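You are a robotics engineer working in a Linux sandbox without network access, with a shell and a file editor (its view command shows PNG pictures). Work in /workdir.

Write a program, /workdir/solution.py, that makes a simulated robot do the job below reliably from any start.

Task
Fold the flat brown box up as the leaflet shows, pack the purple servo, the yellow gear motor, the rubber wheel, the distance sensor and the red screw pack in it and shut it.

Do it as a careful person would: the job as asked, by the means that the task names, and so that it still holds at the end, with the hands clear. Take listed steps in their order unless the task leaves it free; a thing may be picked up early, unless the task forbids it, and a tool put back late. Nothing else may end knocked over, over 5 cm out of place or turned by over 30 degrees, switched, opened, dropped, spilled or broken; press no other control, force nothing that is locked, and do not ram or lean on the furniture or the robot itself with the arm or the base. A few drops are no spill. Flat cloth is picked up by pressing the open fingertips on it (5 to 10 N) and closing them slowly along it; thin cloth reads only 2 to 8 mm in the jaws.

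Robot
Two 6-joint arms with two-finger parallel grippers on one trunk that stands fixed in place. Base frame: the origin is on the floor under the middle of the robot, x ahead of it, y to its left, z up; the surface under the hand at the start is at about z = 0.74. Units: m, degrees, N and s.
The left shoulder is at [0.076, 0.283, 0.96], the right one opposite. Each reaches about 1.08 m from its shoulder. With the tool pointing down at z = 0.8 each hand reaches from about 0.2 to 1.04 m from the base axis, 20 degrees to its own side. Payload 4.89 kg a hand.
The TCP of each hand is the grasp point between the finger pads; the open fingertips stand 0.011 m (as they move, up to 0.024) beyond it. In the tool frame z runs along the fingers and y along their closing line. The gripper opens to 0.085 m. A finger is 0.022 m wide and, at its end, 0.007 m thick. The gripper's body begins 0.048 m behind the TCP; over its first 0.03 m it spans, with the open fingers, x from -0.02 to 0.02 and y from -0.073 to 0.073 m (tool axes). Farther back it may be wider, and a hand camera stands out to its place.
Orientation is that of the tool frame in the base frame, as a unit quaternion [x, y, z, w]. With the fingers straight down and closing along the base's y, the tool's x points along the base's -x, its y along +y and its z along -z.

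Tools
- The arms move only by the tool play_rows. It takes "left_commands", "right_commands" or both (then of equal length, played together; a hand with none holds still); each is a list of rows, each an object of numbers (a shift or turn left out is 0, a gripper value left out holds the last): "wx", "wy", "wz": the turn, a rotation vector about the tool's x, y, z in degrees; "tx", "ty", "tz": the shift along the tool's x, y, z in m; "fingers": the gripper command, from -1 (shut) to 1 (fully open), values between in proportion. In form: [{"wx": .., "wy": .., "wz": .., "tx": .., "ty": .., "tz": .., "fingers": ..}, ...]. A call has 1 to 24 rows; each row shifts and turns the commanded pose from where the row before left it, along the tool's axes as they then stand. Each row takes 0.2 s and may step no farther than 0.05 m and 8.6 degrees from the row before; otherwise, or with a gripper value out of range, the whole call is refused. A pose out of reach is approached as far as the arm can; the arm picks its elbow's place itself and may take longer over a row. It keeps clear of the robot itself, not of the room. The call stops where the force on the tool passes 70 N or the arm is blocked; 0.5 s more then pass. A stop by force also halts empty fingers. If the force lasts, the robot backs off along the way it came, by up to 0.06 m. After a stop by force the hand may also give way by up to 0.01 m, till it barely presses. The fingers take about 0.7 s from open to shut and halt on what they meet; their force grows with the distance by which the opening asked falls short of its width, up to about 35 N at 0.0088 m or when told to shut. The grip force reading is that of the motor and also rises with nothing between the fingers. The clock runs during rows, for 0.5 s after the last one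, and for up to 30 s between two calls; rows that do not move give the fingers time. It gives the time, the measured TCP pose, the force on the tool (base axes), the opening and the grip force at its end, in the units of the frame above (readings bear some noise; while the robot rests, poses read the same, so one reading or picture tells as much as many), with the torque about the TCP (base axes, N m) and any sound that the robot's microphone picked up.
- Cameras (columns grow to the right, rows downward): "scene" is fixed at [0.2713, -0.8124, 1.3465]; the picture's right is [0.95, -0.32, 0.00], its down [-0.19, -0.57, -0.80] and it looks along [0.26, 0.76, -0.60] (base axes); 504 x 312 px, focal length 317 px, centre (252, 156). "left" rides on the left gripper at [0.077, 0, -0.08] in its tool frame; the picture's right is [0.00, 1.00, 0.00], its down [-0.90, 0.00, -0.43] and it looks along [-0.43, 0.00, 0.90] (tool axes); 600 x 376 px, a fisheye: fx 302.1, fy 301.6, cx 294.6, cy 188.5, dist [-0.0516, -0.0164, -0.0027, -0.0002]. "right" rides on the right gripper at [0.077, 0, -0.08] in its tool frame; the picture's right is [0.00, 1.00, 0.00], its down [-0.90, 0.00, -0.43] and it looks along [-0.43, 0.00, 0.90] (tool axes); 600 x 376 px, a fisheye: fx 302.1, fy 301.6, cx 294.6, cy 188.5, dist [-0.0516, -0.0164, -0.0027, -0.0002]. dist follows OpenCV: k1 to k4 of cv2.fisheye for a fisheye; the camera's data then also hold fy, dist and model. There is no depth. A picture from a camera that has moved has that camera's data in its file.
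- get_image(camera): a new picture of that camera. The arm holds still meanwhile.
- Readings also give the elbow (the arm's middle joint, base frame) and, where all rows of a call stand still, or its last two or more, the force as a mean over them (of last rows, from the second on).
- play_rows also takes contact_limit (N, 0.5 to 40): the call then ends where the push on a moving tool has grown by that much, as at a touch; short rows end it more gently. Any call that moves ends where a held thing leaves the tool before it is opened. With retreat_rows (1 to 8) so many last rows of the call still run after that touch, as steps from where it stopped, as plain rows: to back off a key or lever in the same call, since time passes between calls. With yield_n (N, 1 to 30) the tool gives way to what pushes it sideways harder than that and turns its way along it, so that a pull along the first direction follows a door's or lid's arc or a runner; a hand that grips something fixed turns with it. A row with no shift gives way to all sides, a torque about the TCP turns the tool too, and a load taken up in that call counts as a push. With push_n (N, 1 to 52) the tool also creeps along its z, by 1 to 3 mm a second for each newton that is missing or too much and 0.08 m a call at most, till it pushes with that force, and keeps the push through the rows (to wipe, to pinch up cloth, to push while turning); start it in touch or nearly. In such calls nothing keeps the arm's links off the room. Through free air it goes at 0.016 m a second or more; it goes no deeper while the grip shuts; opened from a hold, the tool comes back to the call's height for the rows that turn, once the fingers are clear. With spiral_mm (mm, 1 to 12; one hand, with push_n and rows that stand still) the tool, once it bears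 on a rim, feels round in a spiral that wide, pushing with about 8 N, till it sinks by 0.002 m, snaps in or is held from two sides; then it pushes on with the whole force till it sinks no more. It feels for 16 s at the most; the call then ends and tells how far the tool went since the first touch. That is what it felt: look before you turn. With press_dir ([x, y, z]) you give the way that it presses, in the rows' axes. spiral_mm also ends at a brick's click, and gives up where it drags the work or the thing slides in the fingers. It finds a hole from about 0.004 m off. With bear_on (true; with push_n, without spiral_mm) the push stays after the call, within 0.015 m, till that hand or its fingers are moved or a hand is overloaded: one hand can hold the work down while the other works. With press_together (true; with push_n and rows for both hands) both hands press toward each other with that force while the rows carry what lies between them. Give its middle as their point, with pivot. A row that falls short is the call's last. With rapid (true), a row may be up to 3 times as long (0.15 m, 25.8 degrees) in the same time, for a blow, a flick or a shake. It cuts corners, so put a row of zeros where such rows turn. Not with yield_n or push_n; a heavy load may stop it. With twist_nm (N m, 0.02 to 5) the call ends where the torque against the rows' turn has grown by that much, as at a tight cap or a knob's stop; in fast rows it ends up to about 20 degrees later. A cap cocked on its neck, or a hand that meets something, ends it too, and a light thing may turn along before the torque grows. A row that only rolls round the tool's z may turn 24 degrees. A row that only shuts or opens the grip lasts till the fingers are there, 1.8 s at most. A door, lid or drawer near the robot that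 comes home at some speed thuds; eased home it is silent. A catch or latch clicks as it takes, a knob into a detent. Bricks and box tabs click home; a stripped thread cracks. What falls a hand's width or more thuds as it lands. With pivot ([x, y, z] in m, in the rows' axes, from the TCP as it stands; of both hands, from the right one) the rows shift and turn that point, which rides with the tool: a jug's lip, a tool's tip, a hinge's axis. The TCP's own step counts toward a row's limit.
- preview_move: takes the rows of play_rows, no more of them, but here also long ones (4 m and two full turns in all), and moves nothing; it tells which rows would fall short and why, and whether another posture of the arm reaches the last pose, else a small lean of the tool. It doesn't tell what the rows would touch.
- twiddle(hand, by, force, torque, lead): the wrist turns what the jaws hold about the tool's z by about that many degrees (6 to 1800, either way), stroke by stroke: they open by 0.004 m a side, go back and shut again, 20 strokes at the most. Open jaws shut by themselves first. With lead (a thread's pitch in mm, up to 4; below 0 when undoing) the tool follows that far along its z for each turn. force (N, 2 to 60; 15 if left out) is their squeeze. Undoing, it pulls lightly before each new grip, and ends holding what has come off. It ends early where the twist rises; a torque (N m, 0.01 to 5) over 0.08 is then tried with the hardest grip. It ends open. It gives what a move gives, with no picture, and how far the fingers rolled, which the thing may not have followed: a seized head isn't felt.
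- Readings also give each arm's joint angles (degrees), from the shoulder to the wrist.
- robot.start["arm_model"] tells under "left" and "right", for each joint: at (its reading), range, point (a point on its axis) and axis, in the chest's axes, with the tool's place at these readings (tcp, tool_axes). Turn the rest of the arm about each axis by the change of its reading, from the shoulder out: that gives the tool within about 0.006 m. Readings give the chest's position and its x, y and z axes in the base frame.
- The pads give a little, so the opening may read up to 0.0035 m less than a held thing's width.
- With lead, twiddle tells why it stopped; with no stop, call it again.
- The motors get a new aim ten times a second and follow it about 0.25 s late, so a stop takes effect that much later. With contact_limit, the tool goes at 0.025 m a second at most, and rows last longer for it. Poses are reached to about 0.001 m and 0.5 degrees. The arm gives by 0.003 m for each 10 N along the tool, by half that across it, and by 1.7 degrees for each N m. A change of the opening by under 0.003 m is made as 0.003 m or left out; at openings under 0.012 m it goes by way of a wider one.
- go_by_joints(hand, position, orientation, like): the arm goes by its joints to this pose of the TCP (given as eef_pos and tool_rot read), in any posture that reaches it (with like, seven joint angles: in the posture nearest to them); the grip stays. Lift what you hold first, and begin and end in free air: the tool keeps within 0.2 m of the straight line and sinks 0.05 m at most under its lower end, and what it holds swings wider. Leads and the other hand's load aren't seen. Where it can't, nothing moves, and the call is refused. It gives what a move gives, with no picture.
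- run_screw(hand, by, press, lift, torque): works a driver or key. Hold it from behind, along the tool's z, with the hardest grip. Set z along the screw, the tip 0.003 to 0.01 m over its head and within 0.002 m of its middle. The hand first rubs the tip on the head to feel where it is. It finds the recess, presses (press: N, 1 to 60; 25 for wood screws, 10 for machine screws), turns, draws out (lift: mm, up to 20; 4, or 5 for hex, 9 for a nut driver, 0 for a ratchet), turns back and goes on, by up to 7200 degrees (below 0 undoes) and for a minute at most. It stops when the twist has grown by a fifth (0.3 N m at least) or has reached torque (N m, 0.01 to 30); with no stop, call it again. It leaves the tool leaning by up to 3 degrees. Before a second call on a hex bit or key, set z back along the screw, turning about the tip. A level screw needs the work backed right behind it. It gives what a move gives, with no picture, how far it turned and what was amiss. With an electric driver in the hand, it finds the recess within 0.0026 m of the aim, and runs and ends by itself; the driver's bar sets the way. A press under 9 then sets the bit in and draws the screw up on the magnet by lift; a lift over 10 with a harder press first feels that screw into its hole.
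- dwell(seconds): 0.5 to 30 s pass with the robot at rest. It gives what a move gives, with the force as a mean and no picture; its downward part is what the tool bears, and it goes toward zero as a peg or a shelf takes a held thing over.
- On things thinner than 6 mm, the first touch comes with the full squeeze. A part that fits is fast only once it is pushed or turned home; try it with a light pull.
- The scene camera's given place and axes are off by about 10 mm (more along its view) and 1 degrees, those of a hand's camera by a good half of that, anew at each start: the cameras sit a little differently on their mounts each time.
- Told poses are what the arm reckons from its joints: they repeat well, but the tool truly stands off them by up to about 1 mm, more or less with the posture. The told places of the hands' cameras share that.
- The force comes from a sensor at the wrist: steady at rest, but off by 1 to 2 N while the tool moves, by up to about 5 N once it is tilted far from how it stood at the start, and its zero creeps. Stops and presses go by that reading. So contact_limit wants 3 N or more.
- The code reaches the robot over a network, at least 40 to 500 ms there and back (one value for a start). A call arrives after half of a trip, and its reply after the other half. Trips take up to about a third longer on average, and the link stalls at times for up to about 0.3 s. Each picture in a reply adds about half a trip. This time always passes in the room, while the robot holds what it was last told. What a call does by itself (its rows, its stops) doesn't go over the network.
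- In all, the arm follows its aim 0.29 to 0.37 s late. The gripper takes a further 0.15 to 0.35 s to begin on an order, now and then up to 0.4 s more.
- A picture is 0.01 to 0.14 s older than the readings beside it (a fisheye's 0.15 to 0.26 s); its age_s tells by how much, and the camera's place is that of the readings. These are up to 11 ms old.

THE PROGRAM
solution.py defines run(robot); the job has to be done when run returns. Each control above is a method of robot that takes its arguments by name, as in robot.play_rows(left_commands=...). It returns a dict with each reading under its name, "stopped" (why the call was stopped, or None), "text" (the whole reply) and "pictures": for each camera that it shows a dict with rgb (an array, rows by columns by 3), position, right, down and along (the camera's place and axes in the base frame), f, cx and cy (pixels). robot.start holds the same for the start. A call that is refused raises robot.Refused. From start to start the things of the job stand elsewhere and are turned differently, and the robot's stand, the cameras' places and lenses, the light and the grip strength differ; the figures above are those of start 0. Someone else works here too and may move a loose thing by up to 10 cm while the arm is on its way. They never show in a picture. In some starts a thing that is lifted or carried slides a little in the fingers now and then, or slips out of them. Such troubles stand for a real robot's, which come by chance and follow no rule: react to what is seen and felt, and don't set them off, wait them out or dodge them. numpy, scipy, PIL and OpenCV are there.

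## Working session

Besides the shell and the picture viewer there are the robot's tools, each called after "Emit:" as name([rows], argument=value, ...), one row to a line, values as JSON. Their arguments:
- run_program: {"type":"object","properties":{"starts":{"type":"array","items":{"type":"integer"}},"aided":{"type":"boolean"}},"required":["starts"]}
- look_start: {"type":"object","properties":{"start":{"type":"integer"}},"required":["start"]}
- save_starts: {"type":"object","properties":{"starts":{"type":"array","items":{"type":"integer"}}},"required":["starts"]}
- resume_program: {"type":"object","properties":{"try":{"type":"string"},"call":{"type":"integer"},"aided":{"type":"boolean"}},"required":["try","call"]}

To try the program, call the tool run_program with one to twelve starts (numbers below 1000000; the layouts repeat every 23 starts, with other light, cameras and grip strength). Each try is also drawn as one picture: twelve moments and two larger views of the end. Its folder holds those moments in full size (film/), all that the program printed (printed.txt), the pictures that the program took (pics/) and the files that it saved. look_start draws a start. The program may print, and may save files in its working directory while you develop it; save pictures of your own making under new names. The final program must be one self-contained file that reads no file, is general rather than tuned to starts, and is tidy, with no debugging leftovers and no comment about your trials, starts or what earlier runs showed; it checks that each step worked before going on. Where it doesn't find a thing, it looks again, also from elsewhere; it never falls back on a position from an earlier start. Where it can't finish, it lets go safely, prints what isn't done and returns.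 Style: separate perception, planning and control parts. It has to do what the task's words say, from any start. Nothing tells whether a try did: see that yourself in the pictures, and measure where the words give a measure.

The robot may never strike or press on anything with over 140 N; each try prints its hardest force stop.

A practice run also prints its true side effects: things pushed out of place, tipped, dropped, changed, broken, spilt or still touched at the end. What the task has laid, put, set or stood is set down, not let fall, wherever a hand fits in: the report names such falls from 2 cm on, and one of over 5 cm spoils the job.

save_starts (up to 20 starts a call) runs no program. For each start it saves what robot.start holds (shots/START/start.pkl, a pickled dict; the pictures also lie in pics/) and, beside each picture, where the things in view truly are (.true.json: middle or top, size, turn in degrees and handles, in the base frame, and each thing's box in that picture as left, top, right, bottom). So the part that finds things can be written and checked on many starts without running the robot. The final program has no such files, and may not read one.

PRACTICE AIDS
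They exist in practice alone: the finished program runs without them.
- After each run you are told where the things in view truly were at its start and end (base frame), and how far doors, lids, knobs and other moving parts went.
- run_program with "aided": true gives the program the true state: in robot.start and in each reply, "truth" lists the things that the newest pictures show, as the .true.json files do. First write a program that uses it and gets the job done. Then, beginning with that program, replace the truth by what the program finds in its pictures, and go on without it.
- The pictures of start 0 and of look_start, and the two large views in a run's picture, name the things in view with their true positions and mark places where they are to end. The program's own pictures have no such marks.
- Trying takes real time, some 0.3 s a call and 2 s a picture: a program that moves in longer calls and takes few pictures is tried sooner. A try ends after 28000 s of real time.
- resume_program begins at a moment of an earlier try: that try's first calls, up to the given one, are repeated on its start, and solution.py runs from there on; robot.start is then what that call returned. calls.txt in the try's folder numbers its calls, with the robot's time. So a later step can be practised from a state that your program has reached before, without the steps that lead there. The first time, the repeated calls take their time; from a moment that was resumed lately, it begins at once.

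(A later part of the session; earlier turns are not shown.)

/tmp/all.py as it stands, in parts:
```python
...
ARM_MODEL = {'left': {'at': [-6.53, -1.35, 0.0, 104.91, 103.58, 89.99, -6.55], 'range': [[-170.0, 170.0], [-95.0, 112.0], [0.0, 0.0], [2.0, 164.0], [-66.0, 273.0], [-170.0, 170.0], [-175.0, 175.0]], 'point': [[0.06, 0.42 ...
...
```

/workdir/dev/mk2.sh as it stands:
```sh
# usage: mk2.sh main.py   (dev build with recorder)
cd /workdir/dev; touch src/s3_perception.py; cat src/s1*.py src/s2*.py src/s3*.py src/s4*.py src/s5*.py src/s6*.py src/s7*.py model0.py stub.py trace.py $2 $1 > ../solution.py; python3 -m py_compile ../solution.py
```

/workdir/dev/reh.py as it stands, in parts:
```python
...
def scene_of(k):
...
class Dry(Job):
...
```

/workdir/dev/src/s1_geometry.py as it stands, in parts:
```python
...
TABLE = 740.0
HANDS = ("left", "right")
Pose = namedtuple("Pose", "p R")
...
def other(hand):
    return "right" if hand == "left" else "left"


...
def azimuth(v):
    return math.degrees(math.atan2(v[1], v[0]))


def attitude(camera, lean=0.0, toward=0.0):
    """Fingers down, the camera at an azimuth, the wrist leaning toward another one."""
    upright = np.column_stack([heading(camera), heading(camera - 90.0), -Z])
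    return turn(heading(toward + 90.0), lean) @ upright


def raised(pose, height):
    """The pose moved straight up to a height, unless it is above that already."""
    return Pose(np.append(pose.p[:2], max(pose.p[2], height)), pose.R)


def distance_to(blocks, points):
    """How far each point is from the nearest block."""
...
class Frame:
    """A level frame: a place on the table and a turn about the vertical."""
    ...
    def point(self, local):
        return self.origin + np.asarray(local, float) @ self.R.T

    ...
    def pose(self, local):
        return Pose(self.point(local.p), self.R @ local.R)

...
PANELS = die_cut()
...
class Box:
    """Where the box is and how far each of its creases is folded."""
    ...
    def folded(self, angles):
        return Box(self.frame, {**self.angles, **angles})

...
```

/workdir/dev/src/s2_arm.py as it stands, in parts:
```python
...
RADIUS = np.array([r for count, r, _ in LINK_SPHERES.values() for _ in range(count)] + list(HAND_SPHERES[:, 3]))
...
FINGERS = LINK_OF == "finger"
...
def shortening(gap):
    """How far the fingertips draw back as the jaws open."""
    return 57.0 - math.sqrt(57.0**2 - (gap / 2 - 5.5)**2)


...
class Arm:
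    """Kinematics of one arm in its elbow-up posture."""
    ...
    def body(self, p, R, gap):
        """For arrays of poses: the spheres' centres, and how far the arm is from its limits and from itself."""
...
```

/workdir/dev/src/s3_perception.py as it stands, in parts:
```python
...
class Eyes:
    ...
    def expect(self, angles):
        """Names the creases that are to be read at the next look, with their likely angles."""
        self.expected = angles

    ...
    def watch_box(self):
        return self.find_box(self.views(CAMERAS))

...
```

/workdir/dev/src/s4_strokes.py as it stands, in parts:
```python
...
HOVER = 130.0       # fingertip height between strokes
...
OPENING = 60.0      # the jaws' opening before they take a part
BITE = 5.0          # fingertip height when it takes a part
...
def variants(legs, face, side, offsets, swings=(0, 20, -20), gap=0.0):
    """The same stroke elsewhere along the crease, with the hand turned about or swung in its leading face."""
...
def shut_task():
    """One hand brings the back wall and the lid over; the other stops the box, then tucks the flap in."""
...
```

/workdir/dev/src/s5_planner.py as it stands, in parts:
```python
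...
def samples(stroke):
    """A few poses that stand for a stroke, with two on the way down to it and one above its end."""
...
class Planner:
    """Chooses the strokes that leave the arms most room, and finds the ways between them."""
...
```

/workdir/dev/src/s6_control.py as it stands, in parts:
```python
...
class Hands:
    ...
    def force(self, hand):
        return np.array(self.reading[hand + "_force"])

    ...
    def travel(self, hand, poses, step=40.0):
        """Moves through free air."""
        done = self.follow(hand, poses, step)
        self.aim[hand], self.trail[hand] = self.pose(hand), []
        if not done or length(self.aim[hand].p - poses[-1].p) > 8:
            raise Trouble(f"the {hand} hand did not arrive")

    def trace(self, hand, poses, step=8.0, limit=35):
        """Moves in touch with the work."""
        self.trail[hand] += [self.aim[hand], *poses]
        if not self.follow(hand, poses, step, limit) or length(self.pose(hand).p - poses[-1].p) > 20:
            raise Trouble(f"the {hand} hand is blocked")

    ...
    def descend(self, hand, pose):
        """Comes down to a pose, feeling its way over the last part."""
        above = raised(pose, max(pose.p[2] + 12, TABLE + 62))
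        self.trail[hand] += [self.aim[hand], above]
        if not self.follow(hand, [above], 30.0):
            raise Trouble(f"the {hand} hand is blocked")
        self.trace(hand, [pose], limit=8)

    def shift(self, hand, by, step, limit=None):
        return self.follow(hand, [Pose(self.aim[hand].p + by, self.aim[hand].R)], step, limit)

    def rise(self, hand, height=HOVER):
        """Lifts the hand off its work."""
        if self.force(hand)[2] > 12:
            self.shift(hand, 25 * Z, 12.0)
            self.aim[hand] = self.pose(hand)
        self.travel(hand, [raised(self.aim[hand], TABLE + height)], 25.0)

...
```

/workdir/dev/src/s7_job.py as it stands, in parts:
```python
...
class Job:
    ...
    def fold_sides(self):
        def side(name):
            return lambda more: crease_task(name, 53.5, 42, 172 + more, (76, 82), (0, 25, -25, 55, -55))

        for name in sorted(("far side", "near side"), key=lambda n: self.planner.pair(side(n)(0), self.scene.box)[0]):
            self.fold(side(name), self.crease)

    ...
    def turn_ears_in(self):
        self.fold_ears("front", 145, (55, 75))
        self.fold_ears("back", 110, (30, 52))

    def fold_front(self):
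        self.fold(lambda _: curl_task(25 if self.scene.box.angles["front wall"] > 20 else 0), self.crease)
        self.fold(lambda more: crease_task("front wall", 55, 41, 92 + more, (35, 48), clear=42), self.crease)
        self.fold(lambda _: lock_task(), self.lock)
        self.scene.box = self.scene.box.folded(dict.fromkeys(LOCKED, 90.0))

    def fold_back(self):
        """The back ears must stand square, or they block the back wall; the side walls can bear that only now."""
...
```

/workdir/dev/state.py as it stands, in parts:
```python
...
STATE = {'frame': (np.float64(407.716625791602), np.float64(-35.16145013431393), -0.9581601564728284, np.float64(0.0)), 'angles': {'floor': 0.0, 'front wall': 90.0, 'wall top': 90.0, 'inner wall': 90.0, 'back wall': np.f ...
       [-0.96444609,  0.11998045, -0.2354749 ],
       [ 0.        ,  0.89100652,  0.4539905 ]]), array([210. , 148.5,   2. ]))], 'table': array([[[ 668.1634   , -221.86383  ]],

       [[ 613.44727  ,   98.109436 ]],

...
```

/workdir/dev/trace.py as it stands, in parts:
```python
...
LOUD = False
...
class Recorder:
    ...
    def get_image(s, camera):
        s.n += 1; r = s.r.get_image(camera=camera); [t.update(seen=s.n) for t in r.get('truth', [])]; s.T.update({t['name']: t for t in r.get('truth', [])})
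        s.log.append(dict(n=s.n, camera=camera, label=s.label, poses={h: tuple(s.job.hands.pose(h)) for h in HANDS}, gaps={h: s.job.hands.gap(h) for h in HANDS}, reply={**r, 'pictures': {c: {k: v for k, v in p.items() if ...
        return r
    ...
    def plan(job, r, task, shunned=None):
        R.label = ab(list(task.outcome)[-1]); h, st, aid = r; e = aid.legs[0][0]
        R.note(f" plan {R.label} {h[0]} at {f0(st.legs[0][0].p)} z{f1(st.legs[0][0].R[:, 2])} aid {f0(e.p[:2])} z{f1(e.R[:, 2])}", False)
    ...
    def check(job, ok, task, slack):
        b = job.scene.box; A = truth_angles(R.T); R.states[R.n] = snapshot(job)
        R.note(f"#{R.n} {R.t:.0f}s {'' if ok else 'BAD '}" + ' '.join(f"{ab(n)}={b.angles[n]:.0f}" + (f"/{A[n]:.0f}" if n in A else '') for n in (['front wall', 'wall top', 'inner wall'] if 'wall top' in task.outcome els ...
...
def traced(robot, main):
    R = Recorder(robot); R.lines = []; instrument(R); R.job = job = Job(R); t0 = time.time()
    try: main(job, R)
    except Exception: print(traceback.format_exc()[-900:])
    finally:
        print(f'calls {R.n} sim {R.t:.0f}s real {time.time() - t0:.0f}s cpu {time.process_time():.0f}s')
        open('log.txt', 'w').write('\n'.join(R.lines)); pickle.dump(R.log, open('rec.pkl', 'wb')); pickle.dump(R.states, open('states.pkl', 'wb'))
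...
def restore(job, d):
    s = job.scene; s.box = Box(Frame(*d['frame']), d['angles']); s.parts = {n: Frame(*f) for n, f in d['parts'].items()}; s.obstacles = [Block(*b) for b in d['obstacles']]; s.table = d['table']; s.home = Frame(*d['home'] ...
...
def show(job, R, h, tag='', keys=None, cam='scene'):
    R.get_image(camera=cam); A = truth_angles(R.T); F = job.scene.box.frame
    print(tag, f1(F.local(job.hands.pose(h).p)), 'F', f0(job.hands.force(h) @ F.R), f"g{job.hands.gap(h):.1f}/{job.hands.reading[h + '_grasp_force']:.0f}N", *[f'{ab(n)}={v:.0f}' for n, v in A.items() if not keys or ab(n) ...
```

View /tmp/m.png

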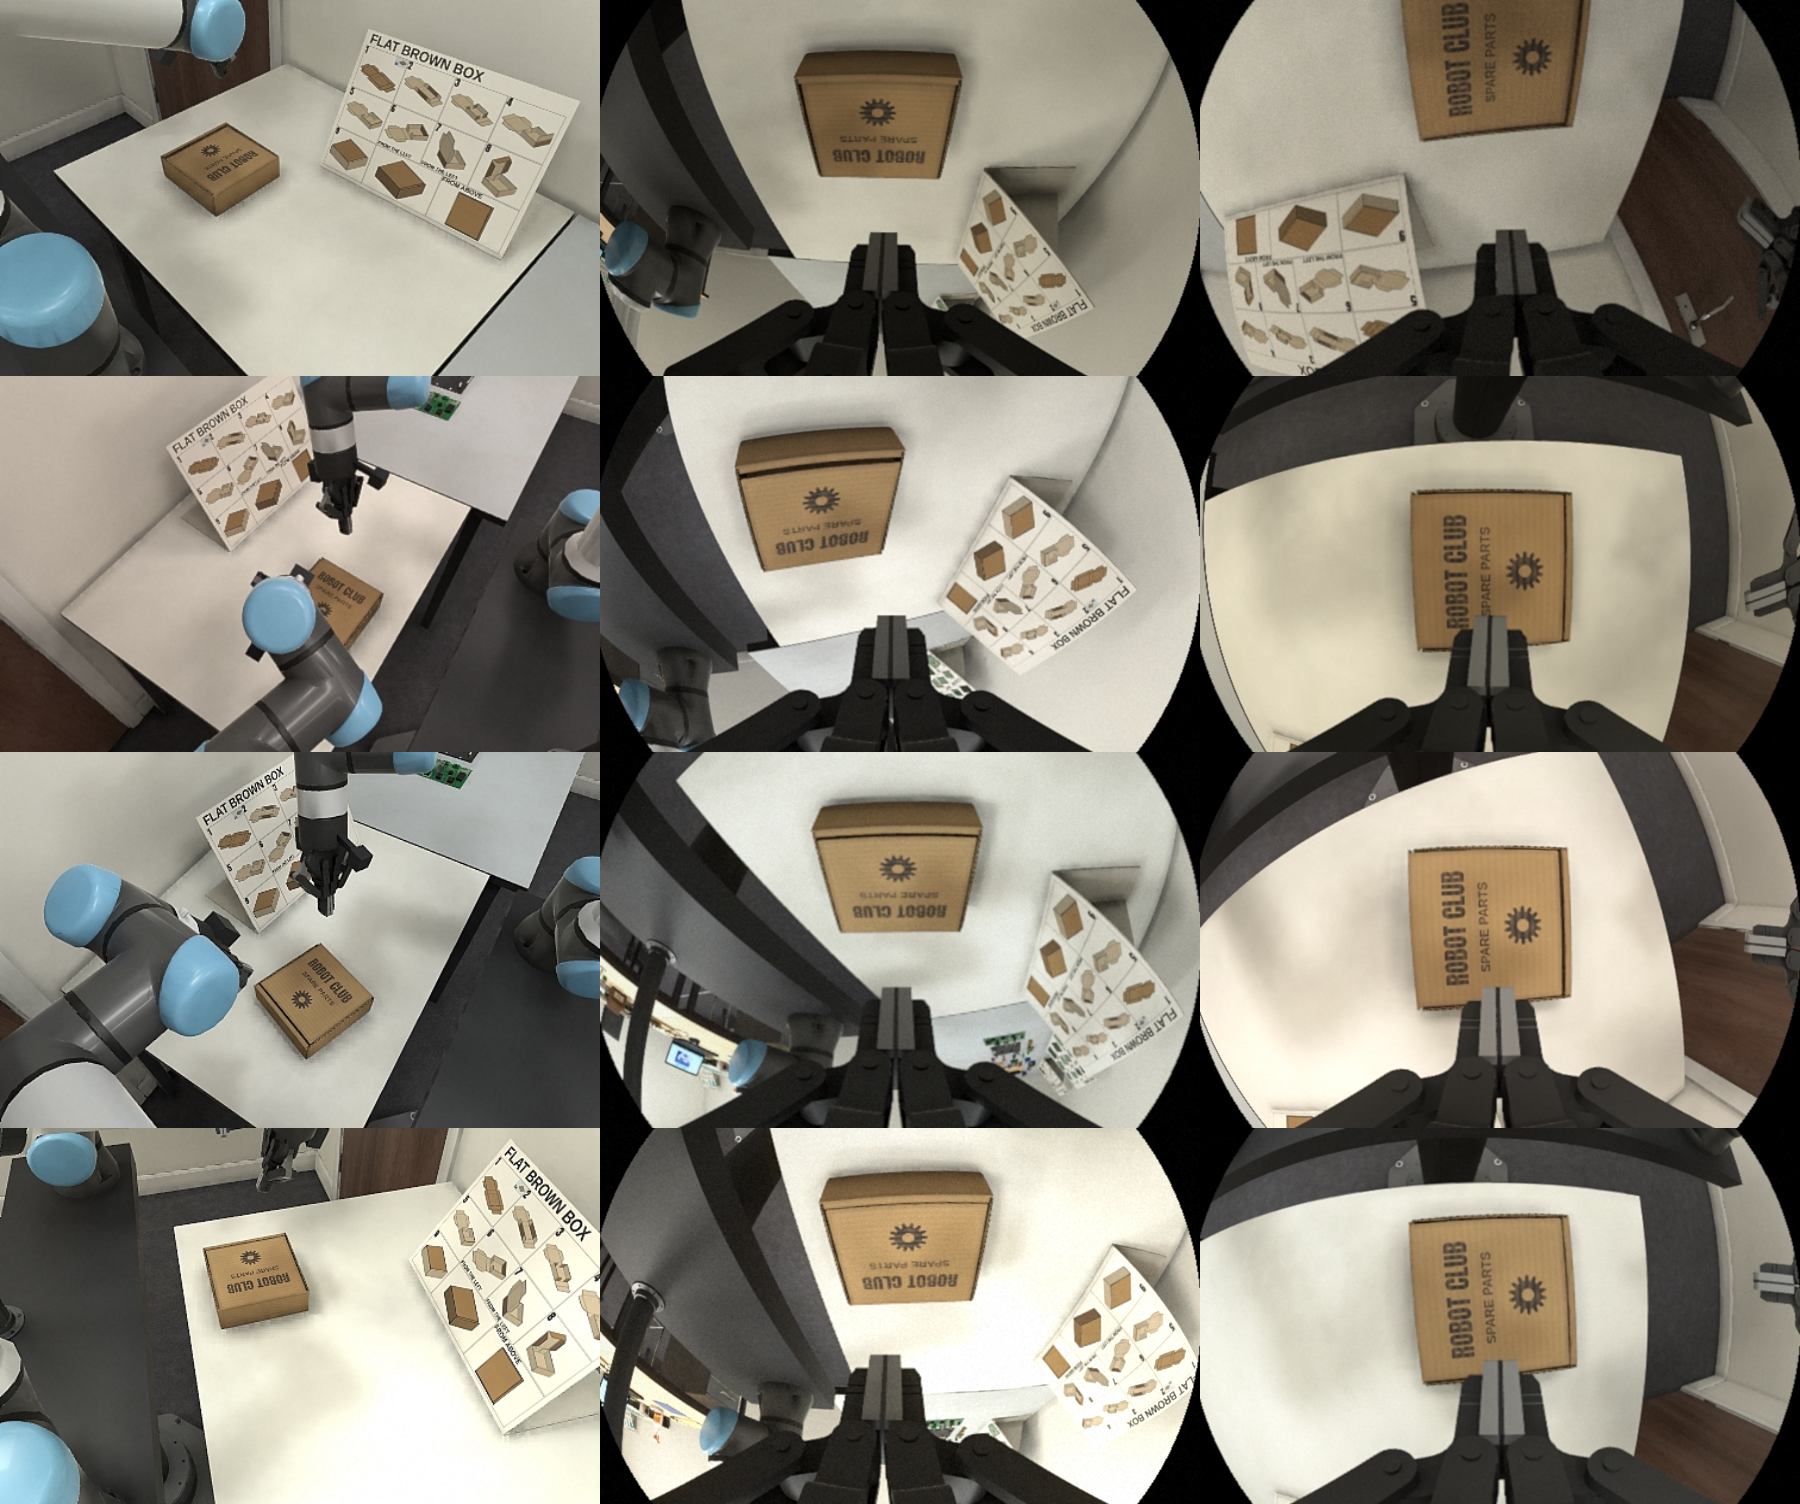

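```bash
cd /workdir/dev; cat trace.py; cat lg; ./lg 068_start171 595 632 200; ./lg 069_start230 505 545 200
```

```text
# dev: recording and logging
import pickle, time, traceback
LOUD = False
np.set_printoptions(suppress=True, linewidth=200, precision=1)
def f0(v): return ','.join(f'{u:.0f}' for u in v)
def f1(v): return ','.join(f'{u:.1f}' for u in v)
def ab(n): return ''.join(w[0] for w in n.split())
class Recorder:
    def __init__(s, robot): s.r = robot; s.start = {'arm_model': ARM_MODEL, **robot.start}; s.Refused = robot.Refused; s.n = 0; s.log = []; s.label = ''; s.states = {}; s.T = {}; s.t = 0; s.job = None
    def play_rows(s, **kw):
        s.n += 1; r = s.r.play_rows(**kw); s.t = r['t']
        h = 'left' if 'left_commands' in kw else 'right'; b = s.job.scene.box
        F = b.frame if b else Frame(0, 0, 0); x = [l[:260] for l in r['text'].split('\n') if not l.startswith(('t:', 'left', 'right', 'chest', 'stops so', 'truth'))]
        line = f"  {s.n} {h[0]} {len(kw[h + '_commands'])}r{'P' if 'push_n' in kw else ''} {f1(F.local(tip_pose(r, h).p))} F {f0(np.array(r[h + '_force']) @ F.R)} g{r[h + '_finger_gap'] * 1000:.1f} {' '.join(x)}"
        s.lines.append(line)
        if r["stopped"] and "changed by as" not in r["stopped"] and "held thing left" not in r["stopped"]: print(line[:50], r["stopped"][18:90])
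        return r
    def get_image(s, camera):
        s.n += 1; r = s.r.get_image(camera=camera); [t.update(seen=s.n) for t in r.get('truth', [])]; s.T.update({t['name']: t for t in r.get('truth', [])})
        s.log.append(dict(n=s.n, camera=camera, label=s.label, poses={h: tuple(s.job.hands.pose(h)) for h in HANDS}, gaps={h: s.job.hands.gap(h) for h in HANDS}, reply={**r, 'pictures': {c: {k: v for k, v in p.items() if k != 'rgb'} for c, p in r['pictures'].items()}}))
        return r
    def note(s, text, loud=True):
        s.lines.append(text)
        if loud: print(text)
def wrap_method(cls, name, after):
    old = getattr(cls, name)
    def new(self, *a, **k):
        r = old(self, *a, **k); after(self, r, *a, **k); return r
    setattr(cls, name, new)
def instrument(R):
    def plan(job, r, task, shunned=None):
        R.label = ab(list(task.outcome)[-1]); h, st, aid = r; e = aid.legs[0][0]
        R.note(f" plan {R.label} {h[0]} at {f0(st.legs[0][0].p)} z{f1(st.legs[0][0].R[:, 2])} aid {f0(e.p[:2])} z{f1(e.R[:, 2])}", False)
    wrap_method(Job, 'plan', plan)
    def check(job, ok, task, slack):
        b = job.scene.box; A = truth_angles(R.T); R.states[R.n] = snapshot(job)
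        R.note(f"#{R.n} {R.t:.0f}s {'' if ok else 'BAD '}" + ' '.join(f"{ab(n)}={b.angles[n]:.0f}" + (f"/{A[n]:.0f}" if n in A else '') for n in (['front wall', 'wall top', 'inner wall'] if 'wall top' in task.outcome else task.outcome)) + berr(job, R), LOUD or not ok)
    wrap_method(Job, 'check', check)
    def survey(job, r):
        s = job.scene; R.states[R.n] = snapshot(job); t = R.T.get('box leaflet')
        R.note(f"#{R.n} {R.t:.0f}s @{f0(s.box.frame.origin[:2])},{wrap(s.box.frame.angle):.0f}{berr(job, R)} leaf " + (f0(s.obstacles[0].centre - (leaflet_block(truth_part(t)).centre if t else 0)) if s.obstacles else 'NONE') + ('' if t else ' notruth') + ' ' + ' '.join(n.split()[-1][:3] + ' ' + ('NONE' if n not in s.parts else f0(perr(n, s.parts[n], R.T[n])) if n in R.T else '') for n in PARTS))
    wrap_method(Job, 'survey', survey)
    wrap_method(Eyes, 'find_all', lambda e, ok, v: ok or R.note(f'#{R.n} not all: box {bool(e.scene.box)} leaf {len(e.scene.obstacles)} parts {len(e.scene.parts)}'))
    def find_box(e, d, v):
        F = truth_frame(R.T); bad = F and F.apart(e.scene.box.frame, 150) > 5
        R.note(f'#{R.n} box moved {d:.0f}{berr(R.job, R)}', d > 12 or bool(bad))
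    wrap_method(Eyes, 'find_box', find_box)
    def watch_part(e, ok, n, h, like):
        E = perr(n, e.scene.parts[n], R.T[n]) if ok and n in R.T else [0]
        R.note(f'#{R.n} see {n} ' + (f1(E) if ok else 'NONE'), not ok or np.abs(E).max() > 5)
    wrap_method(Eyes, 'watch_part', watch_part)
    wrap_method(Job, 'drag', lambda job, r, hand, st, shift: R.note(f"#{R.n} drag {hand} {f0(shift)}"))
    def place(job, r, name, hand, grasp, slot):
        F = truth_frame(R.T) or job.scene.box.frame; t = R.T.get(name); R.states[R.n] = snapshot(job)
        R.note(f"#{R.n} {R.t:.0f}s {name.split()[-1]} {hand[0]} " + (f"off {f0(F.local(np.array(t['centre']) * 1000)[:2] - slot[:2])} z{t['foot_top_z'][0] * 1000 - TABLE:.0f} yaw {wrap(t['yaw'] - F.angle - slot[2]):.0f} tilt {t['tilt']}" if t else f0(F.local(job.scene.parts[name].origin)[:2] - slot[:2])), LOUD)
    wrap_method(Job, 'place', place)
    wrap_method(Hands, 'lever', lambda H, sl, *a: sl and R.note(f'#{R.n} slip'))
    old = Trouble.__init__
    Trouble.__init__ = lambda s, *a: (old(s, *a), R.note(f"#{R.n} TROUBLE {a[0]}"))[0]
def traced(robot, main):
    R = Recorder(robot); R.lines = []; instrument(R); R.job = job = Job(R); t0 = time.time()
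    try: main(job, R)
    except Exception: print(traceback.format_exc()[-900:])
    finally:
        print(f'calls {R.n} sim {R.t:.0f}s real {time.time() - t0:.0f}s cpu {time.process_time():.0f}s')
        open('log.txt', 'w').write('\n'.join(R.lines)); pickle.dump(R.log, open('rec.pkl', 'wb')); pickle.dump(R.states, open('states.pkl', 'wb'))
def snapshot(job):
    s = job.scene; fr = lambda F: (*F.origin[:2], F.angle, F.origin[2] - TABLE)
    return dict(frame=fr(s.box.frame), angles=dict(s.box.angles), parts={n: fr(F) for n, F in s.parts.items()}, obstacles=[tuple(b) for b in s.obstacles], table=s.table, home=fr(s.home), rig=tuple(job.eyes.rig))
def restore(job, d):
    s = job.scene; s.box = Box(Frame(*d['frame']), d['angles']); s.parts = {n: Frame(*f) for n, f in d['parts'].items()}; s.obstacles = [Block(*b) for b in d['obstacles']]; s.table = d['table']; s.home = Frame(*d['home']); job.eyes.rig = Rig(*d['rig'])
def perr(n, F, t):
    G = truth_part(t); a = wrap(F.angle - G.angle); return [*G.local(F.origin)[:2], 0 if 'wheel' in n else (a + 90) % 180 - 90 if n[0] in 'dr' else a]
def berr(job, R):
    F = truth_frame(R.T); b = job.scene.box
    return f" e{f1([*F.local(b.frame.origin)[:2], wrap(b.frame.angle - F.angle)])}" if F else ''
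def show(job, R, h, tag='', keys=None, cam='scene'):
    R.get_image(camera=cam); A = truth_angles(R.T); F = job.scene.box.frame
    print(tag, f1(F.local(job.hands.pose(h).p)), 'F', f0(job.hands.force(h) @ F.R), f"g{job.hands.gap(h):.1f}/{job.hands.reading[h + '_grasp_force']:.0f}N", *[f'{ab(n)}={v:.0f}' for n, v in A.items() if not keys or ab(n) in keys.split()])
#!/bin/sh
awk -v a=$2 -v b=$3 -v w=${4:-64} '{n=$1; sub("#","",n); if ((n+0>=a && n+0<=b)) print substr($0,1,w)}' /workdir/runs/$1*/log.txt
  595 l 7r -45.8,40.5,14.1 F -1,-0,0 g34.0 stopped in row 5 (left hand): the force on the tool changed by as much as was asked; the commanded pose now lies on the row's line, as far along as the tool 
  596 l 1r -45.6,41.4,14.2 F -0,-1,1 g42.9 
  597 l 6r -45.7,41.3,130.5 F -0,0,-1 g42.9 
#598 see red screw pack -1.6,-0.8,0.0
#598 1248s pack l off 0,1 z3 yaw 0 tilt 0
  599 l 16r -0.4,119.5,129.7 F -2,-1,-1 g42.9 
  600 r 10r 19.5,-237.7,130.0 F -1,-2,2 g0.0 
  601 l 1r -0.2,119.5,129.6 F -2,-1,-1 g0.0 
#604 box moved 4 e0.9,0.0,0.0
  605 l 4r -0.4,120.5,61.7 F -2,-2,-1 g0.0 
  606 l 4r -0.5,120.6,45.1 F -2,-1,-1 g0.0 
  607 l 5r 0.1,96.7,35.2 F -2,-1,-2 g0.0 
  608 r 4r 20.3,-238.1,62.2 F -1,-1,2 g0.0 
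  609 r 5r 20.2,-238.1,32.6 F -1,-2,2 g0.0 
  610 r 24r 20.9,-103.6,37.1 F 0,-1,1 g0.0 
  611 r 19r 21.0,-45.4,86.3 F -1,-1,2 g0.0 
  612 l 18r 0.1,135.4,83.2 F -0,-0,-0 g0.0 
#615 box moved 7 e0.7,0.9,0.3
  616 r 2r 20.3,-45.3,85.6 F -0,-2,1 g0.0 
  617 l 14r -0.2,82.0,60.9 F -0,2,0 g0.0 
  618 r 5r 21.4,-39.1,79.1 F -0,-4,8 g0.0 
  619 l 4r 0.1,80.3,63.5 F -2,1,-0 g0.0 
  620 r 8r 21.3,-24.8,71.4 F -1,-9,13 g0.0 
  621 l 18r 0.0,150.2,99.1 F -1,-1,-1 g0.0 
  622 r 5r 20.5,-22.4,58.6 F -1,-1,4 g0.0 
  623 r 5r 20.7,-22.7,72.5 F -1,-1,0 g0.0 
  624 l 8r -0.3,150.8,259.7 F -1,-1,-1 g0.0 
  625 r 9r 19.6,-21.5,259.4 F -0,-1,0 g0.0 
#628 box moved 20 e-0.0,0.1,0.0
#628 1313s bw=87/87 l=92/90 e-0.0,0.1,0.0
  629 l 21r 68.1,484.7,329.2 F -0,-0,-0 g0.0 
  630 r 15r 18.2,-554.4,329.8 F -0,0,0 g0.0 
  505 l 1r 0.1,120.7,130.3 F -1,4,1 g0.0 
#508 box moved 7 e-0.7,1.7,0.2
  509 l 4r -0.6,121.7,61.2 F -1,4,0 g0.0 
  510 l 3r -0.9,122.3,46.1 F -1,4,1 g0.0 
  511 l 5r -0.1,98.6,37.7 F -1,4,0 g0.0 
  512 r 4r 0.3,-238.0,62.1 F -0,1,-2 g0.0 
  513 r 5r 0.4,-238.0,32.6 F -0,1,-2 g0.0 
  514 r 24r 0.6,-103.3,38.2 F 0,-2,-2 g0.0 
  515 r 19r 0.6,-44.5,86.0 F 0,-1,-0 g0.0 
  516 l 18r -0.3,136.4,86.3 F 0,2,-1 g0.0 
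#519 box moved 7 e-0.7,0.5,0.2
  520 r 2r -0.5,-45.3,85.2 F -0,-2,-1 g0.0 
  521 l 13r 0.0,83.5,63.4 F 2,5,-1 g0.0 
  522 r 5r 0.2,-38.7,79.7 F 0,-5,4 g0.0 
  523 l 4r -0.4,82.5,65.6 F -1,5,-0 g0.0 
  524 r 8r 0.9,-24.3,71.6 F -1,-8,10 g0.0 
  525 l 18r -0.3,151.2,101.6 F -1,3,-0 g0.0 
  526 r 5r 0.0,-22.2,59.4 F -1,-1,3 g0.0 
  527 r 5r -0.3,-22.2,72.5 F 0,-0,-2 g0.0 
  528 l 8r -0.5,151.2,260.1 F -1,3,-0 g0.0 
  529 r 9r -1.3,-22.1,259.8 F -1,-1,-2 g0.0 
#532 box moved 17 e1.3,-0.7,0.1
#532 1028s bw=91/90 l=92/90 e1.3,-0.7,0.1
  533 l 21r -94.0,510.7,330.8 F 0,0,-0 g0.0 
  534 r 14r 8.9,-523.3,330.7 F -0,-0,-0 g0.0 
```

```bash
cd /workdir/dev; cat st.py m_x.py; cat t20.py; cat stub.py | head -30; cat reh.py
```

```text
import sys, pickle, numpy as np
# usage: st.py RUN CALL  -> state.py
np.set_printoptions(threshold=10**6, precision=8)
S = pickle.load(open(f'/workdir/runs/{sys.argv[1]}/states.pkl', 'rb')); n = max(k for k in S if k <= int(sys.argv[2])); print('state', n, sorted(S))
open('state.py', 'w').write('from numpy import array, float32\nSTATE = ' + repr(S[n]) + '\n')
def main(job, R):
    global LOUD; LOUD = True
    restore(job, STATE); del job.scene.parts['distance sensor']
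    job.let_go(); job.look_round(); job.pack('distance sensor'); job.pack('red screw pack'); job.shut(); job.go(PARK)
def run(robot): traced(robot, main)
import pickle, glob, sys
exec(''.join(open(f).read() for f in sorted(glob.glob('src/s*.py'))) + open('model0.py').read())
np.set_printoptions(suppress=True, linewidth=200, precision=1)
def load(run, call):
    d = pickle.load(open(glob.glob(f'../runs/{run}*/states.pkl')[0], 'rb'))[call]
    s = Scene(); s.box = Box(Frame(*d['frame']), d['angles']); s.parts = {n: Frame(*f) for n, f in d['parts'].items()}; s.obstacles = [Block(*b) for b in d['obstacles']]; s.table = d['table']; A = pickle.load(open(glob.glob(f'../runs/{run}*/states.pkl')[0], 'rb')); s.home = Frame(*A[min(A)]['frame'])
    arms = {hand: Arm(ARM_MODEL[hand], np.array([0, 0, 960.]), side) for hand, side in zip(HANDS, (1, -1))}
    return s, arms, Planner(arms, s)
if __name__ == '__main__':
    s, arms, P = load('062_start148', 34)
    task = crease_task('far side', 53.5, 42, 172, (76, 82), (0, 25, -25, 55, -55))
    cost, hand, st, aid = P.pair(task, s.box); print(cost, hand, aid.legs, aid.cost)
    for dz in (0, -7, -20):
        p, R = s.box.frame.pose(aid.legs[0][0]); c, room = arms[other(hand)].body(p + dz * Z, R, 0)
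        i, j = OWN_PAIRS; d = length(c[i] - c[j]) - RADIUS[i] - RADIUS[j]; k = np.argsort(d)[:4]
        print(dz, room, [(LINK_OF[i[m]], LINK_OF[j[m]], round(d[m])) for m in k])
    for n in list(LINK_SPHERES) + ['hand']: print(n, c[LINK_OF == n][[0, -1]].round().tolist())
    c2 = arms[hand].body(*s.box.frame.pose(raised(st.legs[0][0], 130)), 0)[0]
    D = length(c[:, None] - c2) - RADIUS[:, None] - RADIUS; a, b = np.unravel_index(D.argmin(), D.shape); print(D.min(), LINK_OF[a], LINK_OF[b])
# dev: truth-fed eyes
from scipy.optimize import least_squares
def short(n):
    n = n[15:].replace('left', 'far').replace('right', 'near').replace('lid wing', 'wing').replace('lid flap', 'flap')
    return n
def leaflet_block(F):
    return Block(F.point([0, -96.5 + 67.4, 132.5]), F.R @ turn(X, 63), np.array([210, 148.5, 2.]))
def truth_frame(T):
    P, Q = [], []
    for n, t in T.items():
        if n == 'flat brown box': P.append((0, 0)); Q.append(t['centre'][:2])
        if short(n) in ('far side', 'near side', 'front wall', 'back wall'): P.append(PANELS[short(n)].hinge); Q.append(t['pivot'][:2])
    if 'flat brown box' not in T: return None
    yaw = T['flat brown box']['yaw']; P = np.array(P, float); Q = np.array(Q) * 1000
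    f = lambda x: np.r_[(P @ turn(Z, x[2])[:2, :2].T + x[:2] - Q).ravel(), wrap(x[2] + 180 - yaw)]
    x = least_squares(f, [*Q[0], yaw - 180]).x
    return Frame(x[0], x[1], wrap(x[2]))
def truth_angles(T):
    A = {short(n): t['now'] for n, t in T.items() if n.startswith('flat') and 'now' in t}
    f, l, F = T.get('flat brown box lid flap'), T.get('flat brown box lid'), truth_frame(T)
    if f and F and f.get('seen', 0) > (l or {}).get('seen', -1):
        w = T.get('flat brown box back wall'); fresh = w and w.get('seen', 0) >= f.get('seen', 0) - 3
        def res(x):
            B = Box(F).folded({'back wall': x[0], 'lid': x[1]})
            return np.r_[B.points('flap', [0, -302.7, 1.5])[0] - np.array(f['pivot']) * 1000, (1 if fresh else .01) * (x[0] - A.get('back wall', 0))]
        A['back wall'], A['lid'] = least_squares(res, [A.get('back wall', 0), 30]).x
    return A
def truth_part(t): return Frame(t['centre'][0] * 1000, t['centre'][1] * 1000, t['yaw'], t['foot_top_z'][0] * 1000 - TABLE)
# planning rehearsal on all layouts
from t20 import *
import json, time, re
def truth(k):
    T = {}
    for c in ('scene', 'left', 'right'):
        for t in json.load(open(f'../shots/{k}/pics/000_{c}.true.json'))['things']: T[t['name']] = t
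    return T
def scene_of(k):
    for d in sorted(glob.glob('../runs/*/states.pkl'), reverse=True):
        run = d.split('/')[2]
        if int(run.split('start')[1]) % 23 == k and int(run[:3]) >= 55:
            S = pickle.load(open(d, 'rb'))
            if S and min(S) < 50 and len(S[min(S)]['parts']) == 5 and S[min(S)]['obstacles'] and not any(S[min(S)]['angles'].values()): return load(run, min(S))[0]
    T = truth(k); s = Scene(); b = T['flat brown box']; s.box = Box(Frame(b['centre'][0] * 1000, b['centre'][1] * 1000, wrap(b['yaw'] - 180)))
    for n in PARTS: s.parts[n] = Frame(T[n]['centre'][0] * 1000, T[n]['centre'][1] * 1000, T[n]['yaw'])
    t = T.get('box leaflet'); F = Frame(t['centre'][0] * 1000, t['centre'][1] * 1000, t['yaw']) if t else s.box.frame.moved(330, -330, -110)
    s.obstacles = [Block(F.point(LEAFLET.centre), F.R @ LEAFLET.R, LEAFLET.half)]; s.mark_table(); return s
class Dry(Job):
    def __init__(s, k):
        s.scene = scene_of(k); s.planner = Planner({hand: Arm(ARM_MODEL[hand], np.array([0, 0, 960.]), side) for hand, side in zip(HANDS, (1, -1))}, s.scene); s.out = []; s.poses = dict(PARK)
    def go(s, targets, step=0):
        try:
            for h, way in s.planner.arrange(s.poses, dict.fromkeys(HANDS, 0), {h: 28 * (abs(targets[h].p[2] - TABLE - CARRY) < 1) if h in targets else 0 for h in HANDS}, targets): s.poses[h] = way[-1]
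        except Trouble: s.out.append('NOWAY'); s.poses.update(targets)
    def ready(s, strokes):
        s.go({**PARK, **{hand: raised(s.legs(stroke)[0][0], TABLE + HOVER) for hand, stroke in strokes.items()}})
        for h, st in strokes.items(): s.poses[h] = raised(s.legs(st)[-1][-1], TABLE + HOVER)
        return True
    def drag(s, hand, stroke, shift):
        s.ready({hand: stroke}); s.scene.box = Box(s.scene.box.frame.moved(*shift), s.scene.box.angles); s.out.append('D' + ','.join(f'{v:.0f}' for v in shift))
    def fold(s, make, work):
        task = make(0); name = ''.join(w[0] for w in list(task.outcome)[-1].split())
        try: hand = s.plan(task)[0]; c = s.planner.pair(task, s.scene.box)[0]; s.out.append(f'{name}:{hand[0]}{c:.0f}' if c > 3.5 else hand[0])
        except Trouble as t: s.out.append(f'{name}:FAIL')
        s.scene.box = s.scene.box.folded({n: u for n, (_, u) in task.outcome.items()})
        if work == s.lock: s.scene.box = s.scene.box.folded({name: 90.0 for name in PANELS if name.endswith(("side", "front ear", "front wall", "wall top", "inner wall"))})
    def pack(s, name):
        c, hand, grasp, slot = s.planner.transfer(name, s.scene.box)
        s.out.append(f'{name.split()[-1]}:FAIL' if hand is None else f'{name.split()[-1]}:{hand[0]}{c:.0f}' if c > 3.5 else hand[0].upper())
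        if hand:
            s.go({**PARK, hand: raised(s.scene.parts[name].pose(grasp.legs[0][0]), TABLE + HOVER)}); s.scene.parts[name] = s.scene.box.frame.moved(*slot)
            s.go({hand: raised(s.scene.parts[name].pose(grasp.legs[0][0]), TABLE + CARRY)})
if __name__ == '__main__':
    for k in map(int, sys.argv[1:]) if sys.argv[1:] else range(23):
        J = Dry(k); F = J.scene.box.frame; J.fold_sides(); J.turn_ears_in(); J.fold_front(); J.fold_back()
        for n in PARTS: J.pack(n)
        J.fold(lambda _: shut_task(), None); print(k, f'@{F.origin[0]:.0f},{F.origin[1]:.0f},{wrap(F.angle):.0f}', *J.out, flush=True)
```

```bash
cd /workdir/dev; export OMP_NUM_THREADS=1; cat > t31.py <<'EOF'
from reh import *
s=scene_of(4); arms={hand: Arm(ARM_MODEL[hand], np.array([0, 0, 960.]), side) for hand, side in zip(HANDS, (1, -1))}; P=Planner(arms,s)
print(s.obstacles[0].centre, azimuth(s.obstacles[0].R[:,0]))
s.box=Box(Frame(700,-178,-11),{**dict.fromkeys(PANELS,90.),'floor':0,'back wall':35,'lid':28,'flap':52})
name='yellow gear motor'
for F in (s.parts[name],Frame(1048,-36,1)):
  s.parts[name]=F
  for hand in HANDS:
    for sw in (0,15,30,40,50,60):
      out=[]
      for sg in (1,-1):
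        for st in variants([[Pose(np.array([-4, 0, BITE - shortening(22)]), attitude(0))]], Y, X, (0,), (sg*sw,), OPENING):
            p,R=samples(st); p=F.point(p); R=F.R@R
            c,room=arms[hand].body(p,R,OPENING)
            table = np.where(FINGERS, 1e3, c[..., 2] - TABLE - RADIUS).min(-1)
            leaf=(distance_to(s.obstacles, c) - RADIUS).min(-1) - 6
            out.append(f'arm{room.min():5.0f} tab{table.min():4.0f} leaf{leaf.min():4.0f} |')
      print(hand,sw,*out)
EOF
python3 t31.py
```

```text
[1077.4 -282.1  872.5] -92.53791502458
left 0 arm -116 tab  59 leaf  24 | arm -116 tab  59 leaf  24 | arm -116 tab  59 leaf  24 | arm -116 tab  59 leaf  24 |
left 15 arm  -59 tab  59 leaf  28 | arm  -59 tab  59 leaf  28 | arm -176 tab  59 leaf  19 | arm -176 tab  59 leaf  19 |
left 30 arm  -20 tab  55 leaf  31 | arm  -20 tab  55 leaf  31 | arm -236 tab  55 leaf   1 | arm -236 tab  55 leaf   1 |
left 40 arm   12 tab  49 leaf  33 | arm   12 tab  33 leaf  33 | arm -275 tab  33 leaf  -7 | arm -275 tab  49 leaf  -7 |
left 50 arm   21 tab  41 leaf  34 | arm   21 tab  10 leaf  34 | arm -312 tab  10 leaf  -6 | arm -312 tab  41 leaf  -6 |
left 60 arm   18 tab  18 leaf  35 | arm   18 tab -14 leaf  35 | arm -345 tab -14 leaf  -3 | arm -345 tab  27 leaf  -3 |
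right 0 arm -103 tab  59 leaf  24 | arm -103 tab  59 leaf  24 | arm -103 tab  59 leaf  24 | arm -103 tab  59 leaf  24 |
right 15 arm  -33 tab  59 leaf  28 | arm  -33 tab  59 leaf  28 | arm -176 tab  59 leaf  19 | arm -176 tab  59 leaf  19 |
right 30 arm  -16 tab  55 leaf  31 | arm   27 tab  55 leaf  31 | arm -248 tab  55 leaf   1 | arm -248 tab  55 leaf   1 |
right 40 arm  -17 tab  49 leaf  33 | arm   57 tab  33 leaf  33 | arm -293 tab  33 leaf -10 | arm -293 tab  49 leaf -10 |
right 50 arm  -19 tab  41 leaf  34 | arm   71 tab  10 leaf  34 | arm -334 tab  10 leaf -46 | arm -334 tab  41 leaf -46 |
right 60 arm  -22 tab  12 leaf  35 | arm   74 tab -14 leaf  35 | arm -371 tab -14 leaf -44 | arm -371 tab  27 leaf -44 |
left 0 arm -180 tab  59 leaf -18 | arm -180 tab  59 leaf -18 | arm -180 tab  59 leaf -18 | arm -180 tab  59 leaf -18 |
left 15 arm -116 tab  59 leaf -13 | arm -116 tab  59 leaf -13 | arm -248 tab  59 leaf -26 | arm -248 tab  59 leaf -26 |
left 30 arm  -62 tab  55 leaf -15 | arm  -62 tab  55 leaf -15 | arm -315 tab  55 leaf -26 | arm -315 tab  55 leaf -26 |
left 40 arm  -36 tab  49 leaf -15 | arm  -36 tab  33 leaf -15 | arm -357 tab  33 leaf -17 | arm -357 tab  49 leaf -17 |
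left 50 arm  -23 tab  41 leaf -15 | arm  -23 tab  10 leaf -15 | arm -396 tab  10 leaf -26 | arm -396 tab  41 leaf -26 |
left 60 arm  -22 tab  14 leaf -16 | arm  -22 tab -14 leaf -16 | arm -432 tab -14 leaf -23 | arm -432 tab  27 leaf -23 |
right 0 arm -152 tab  59 leaf -18 | arm -152 tab  59 leaf -18 | arm -152 tab  59 leaf -18 | arm -152 tab  59 leaf -18 |
right 15 arm  -85 tab  59 leaf -13 | arm  -85 tab  59 leaf -13 | arm -222 tab  59 leaf -26 | arm -222 tab  59 leaf -26 |
right 30 arm  -29 tab  55 leaf -15 | arm  -29 tab  55 leaf -15 | arm -292 tab  55 leaf -26 | arm -292 tab  55 leaf -26 |
right 40 arm   -1 tab  49 leaf -15 | arm   -1 tab  33 leaf -15 | arm -335 tab  33 leaf -32 | arm -335 tab  49 leaf -32 |
right 50 arm   10 tab  41 leaf -15 | arm   12 tab  10 leaf -15 | arm -376 tab  10 leaf -41 | arm -376 tab  41 leaf -41 |
right 60 arm    2 tab  13 leaf -16 | arm   15 tab -14 leaf -16 | arm -412 tab -14 leaf -25 | arm -412 tab  27 leaf -25 |
```

```bash
cd /workdir/runs; python3 - <<'EOF'
import cv2, glob, numpy as np, json
d='072_start303/pics/'
fs=sorted(glob.glob(d+'*.png'), key=lambda f:int(f.split('/')[-1].split('_')[0]))
print([f.split('/')[-1] for f in fs[-56:]])
EOF
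cd /workdir/dev; grep -h "see \|TROUBLE" ../runs/06[2-9]*/log.txt | grep -c TROUBLE; for d in ../runs/06[2-9]*; do echo $(basename $d) $(grep -c "TROUBLE" $d/log.txt) $(grep "TROUBLE" $d/log.txt | cut -c1-60 | tr '\n' '|'); done 2>/dev/null | tail -32
```

```text
['401_left.png', '402_right.png', '405_scene.png', '406_left.png', '407_right.png', '420_scene.png', '421_left.png', '422_right.png', '425_scene.png', '426_left.png', '427_right.png', '441_scene.png', '442_left.png', '443_right.png', '448_right.png', '454_scene.png', '455_left.png', '456_right.png', '462_right.png', '465_right.png', '470_scene.png', '473_left.png', '474_right.png', '477_left.png', '478_right.png', '481_left.png', '482_right.png', '485_left.png', '486_right.png', '487_scene.png', '490_left.png', '491_right.png', '494_left.png', '495_right.png', '498_left.png', '499_right.png', '502_left.png', '503_right.png', '504_scene.png', '507_left.png', '508_right.png', '511_left.png', '512_right.png', '515_left.png', '516_right.png', '519_left.png', '520_right.png', '521_scene.png', '524_left.png', '525_right.png', '528_left.png', '529_right.png', '532_left.png', '533_right.png', '536_left.png', '537_right.png']
32
062_start144 0
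062_start145 0
062_start146 2 #238 TROUBLE the inner wall did not go home|#361 TROUBLE it did not hold|
062_start147 0
062_start148 4 #45 TROUBLE the left hand is blocked|#68 TROUBLE the left hand is blocked|#116 TROUBLE the left hand is blocked|#127 TROUBLE the left hand is blocked|
062_start149 3 #48 TROUBLE the right hand is blocked|#75 TROUBLE the right hand is blocked|#490 TROUBLE the purple servo is not in the jaws|
062_start165 1 #103 TROUBLE the left hand is blocked|
062_start179 1 #376 TROUBLE it did not hold|
063_start148 0
064_start148 0
065_start146 0
066_start149 0
067_start146 0
068_start150 0
068_start151 3 #465 TROUBLE the distance sensor does not stay in place|#494 TROUBLE the distance sensor does not stay in place|#551 TROUBLE the red screw pack does not stay in place|
068_start152 0
068_start153 2 #77 TROUBLE the right hand did not arrive|#542 TROUBLE the red screw pack is not in the jaws|
068_start154 0
068_start155 0
068_start171 0
068_start202 8 #519 TROUBLE something is in the way|#544 TROUBLE the distance sensor is not to be seen|#566 TROUBLE the distance sensor is not to be seen|#613 TROUBLE the arms have no room for it|#622 TROUBLE the arms have no room for it|#631 TROUBLE the arms have no room for it|#640 TROUBLE the arms have no room for it|#649 TROUBLE the arms have no room for it|
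069_start230 0
069_start240 5 #489 TROUBLE the distance sensor is not in the jaws|#508 TROUBLE the left hand did not arrive|#529 TROUBLE the distance sensor is not to be seen|#551 TROUBLE the distance sensor is not to be seen|#573 TROUBLE the distance sensor is not to be seen|
069_start241 0
069_start244 0
069_start245 1 #475 TROUBLE the distance sensor is not in the jaws|
069_start248 0
069_start249 1 #243 TROUBLE the inner wall did not go home|
069_start250 0
069_start251 0
069_start252 1 #320 TROUBLE the fingertip digs into the table|
```

```bash
cd /workdir/dev; nproc; free -g | head -2; export OMP_NUM_THREADS=1; cat > t32.py <<'EOF'
from reh import *
k=int(sys.argv[1]); J=Dry(k); J.fold_sides(); J.turn_ears_in(); J.fold_front(); J.fold_back(); s=J.scene
fr = lambda F: (*F.origin[:2], F.angle, F.origin[2] - TABLE)
pickle.dump(dict(frame=fr(s.box.frame), angles=dict(s.box.angles), parts={n: fr(F) for n, F in s.parts.items()}, obstacles=[tuple(b) for b in s.obstacles], table=s.table, home=fr(s.home)), open(f'/tmp/packstate{k}.pkl','wb'))
print(k,*J.out)
EOF
seq 0 22 | timeout 570 xargs -P $(nproc) -n1 python3 t32.py
```

```text
2
               total        used        free      shared  buff/cache   available
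Mem:               3           0           3           0           0           3
0 l r l l r r l l l r r r D25,40,0 l r r r
1 l l l l r r l l l r r r D50,80,0 l r r r
2 l r l l r r l l l r r D0,40,0 l r r D0,0,-10 r l:r5
3 l l l l r r l l l r r r D25,80,0 l r r r
4 r l l l r r l l l r r r l r r r
5 l r l l r r l l l r r r l r r r
6 l l l l r r l l l r r l D0,40,0 l r r l:r4
7 l l l l r r l l l r r r D-0,40,0 l r r r
```

```bash
cd /workdir/dev; export OMP_NUM_THREADS=1; (seq 8 22 | nohup xargs -P 1 -n1 python3 t32.py > /tmp/t32.txt 2>&1 &) ; sed -i "s/s.home = Frame(\*d\['home'\])/s.home = Frame(*d.get('home', d['frame']))/" trace.py; python3 st.py 068_start171 598; cat > m_x.py <<'EOF'
def main(job, R):
    global LOUD; LOUD = True
    restore(job, STATE); self = job; H = job.hands
    K = 'bw l f fw nw'
    def look(tag, h):
        for c in ('left', 'right'): R.get_image(camera=c)
        show(job, R, h, tag, K)
    task = shut_task()
    hand, stroke, aid = self.plan(task)
    for mover, legs in ((other(hand), self.legs(aid)), (hand, self.legs(stroke))):
        H.descend(mover, legs[0][0]); H.trace(mover, legs[1], limit=25)
    H.trace(other(hand), self.legs(aid)[2])
    self.scene.box = self.scene.box.folded({"back wall": 90.0, "lid": 59.0})
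    self.eyes.watch_box()
    H.trace(hand, self.legs(stroke)[1][-1:]); look('over', hand)
    for tuck, lower in zip(self.legs(aid)[3:], self.legs(stroke)[2:]):
        H.trace(other(hand), tuck, 5.0, 25); look('tuck', other(hand))
        H.trace(hand, lower, 3.0, 25); look('lower', hand)
    H.shift(hand, 15 * Z, 4.0); look('off', hand)
    for mover in HANDS: H.rise(mover, 2 * HOVER)
    self.scene.box = self.scene.box.folded({"flap": 90.0}); self.eyes.expect({"back wall": 90, "lid": 90}); self.check(task, 0)
    R.r.dwell(seconds=30); look('30s', hand)
    h = other(hand); P = self.scene.box.frame.pose(Pose(np.array([0, 55., 70]), attitude(90, 8, 90)))
    H.travel(h, [raised(P, TABLE + 130)]); H.descend(h, P)
    for k in range(6):
        H.shift(h, -4 * Z, 1.5, 10); look('press', h)
        if H.force(h)[2] > 12: break
    H.shift(h, 15 * Z, 2.0); H.rise(h, 260); look('off', h)
    for k in range(2): R.r.dwell(seconds=30); look('30s', hand)
def run(robot): traced(robot, main)
EOF
sh mk2.sh m_x.py state.py; grep -c . ../runs/068_start171/calls.txt; sed -n 596,600p ../runs/068_start171/calls.txt
```

```text
state 598 [34, 59, 110, 138, 165, 201, 220, 239, 259, 282, 305, 336, 356, 374, 398, 446, 470, 490, 511, 529, 547, 564, 581, 598, 628]
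630
596 1246.5 s play_rows
597 1248.5 s play_rows
598 1248.8 s get_image
599 1253.3 s play_rows
600 1256.1 s play_rows
```

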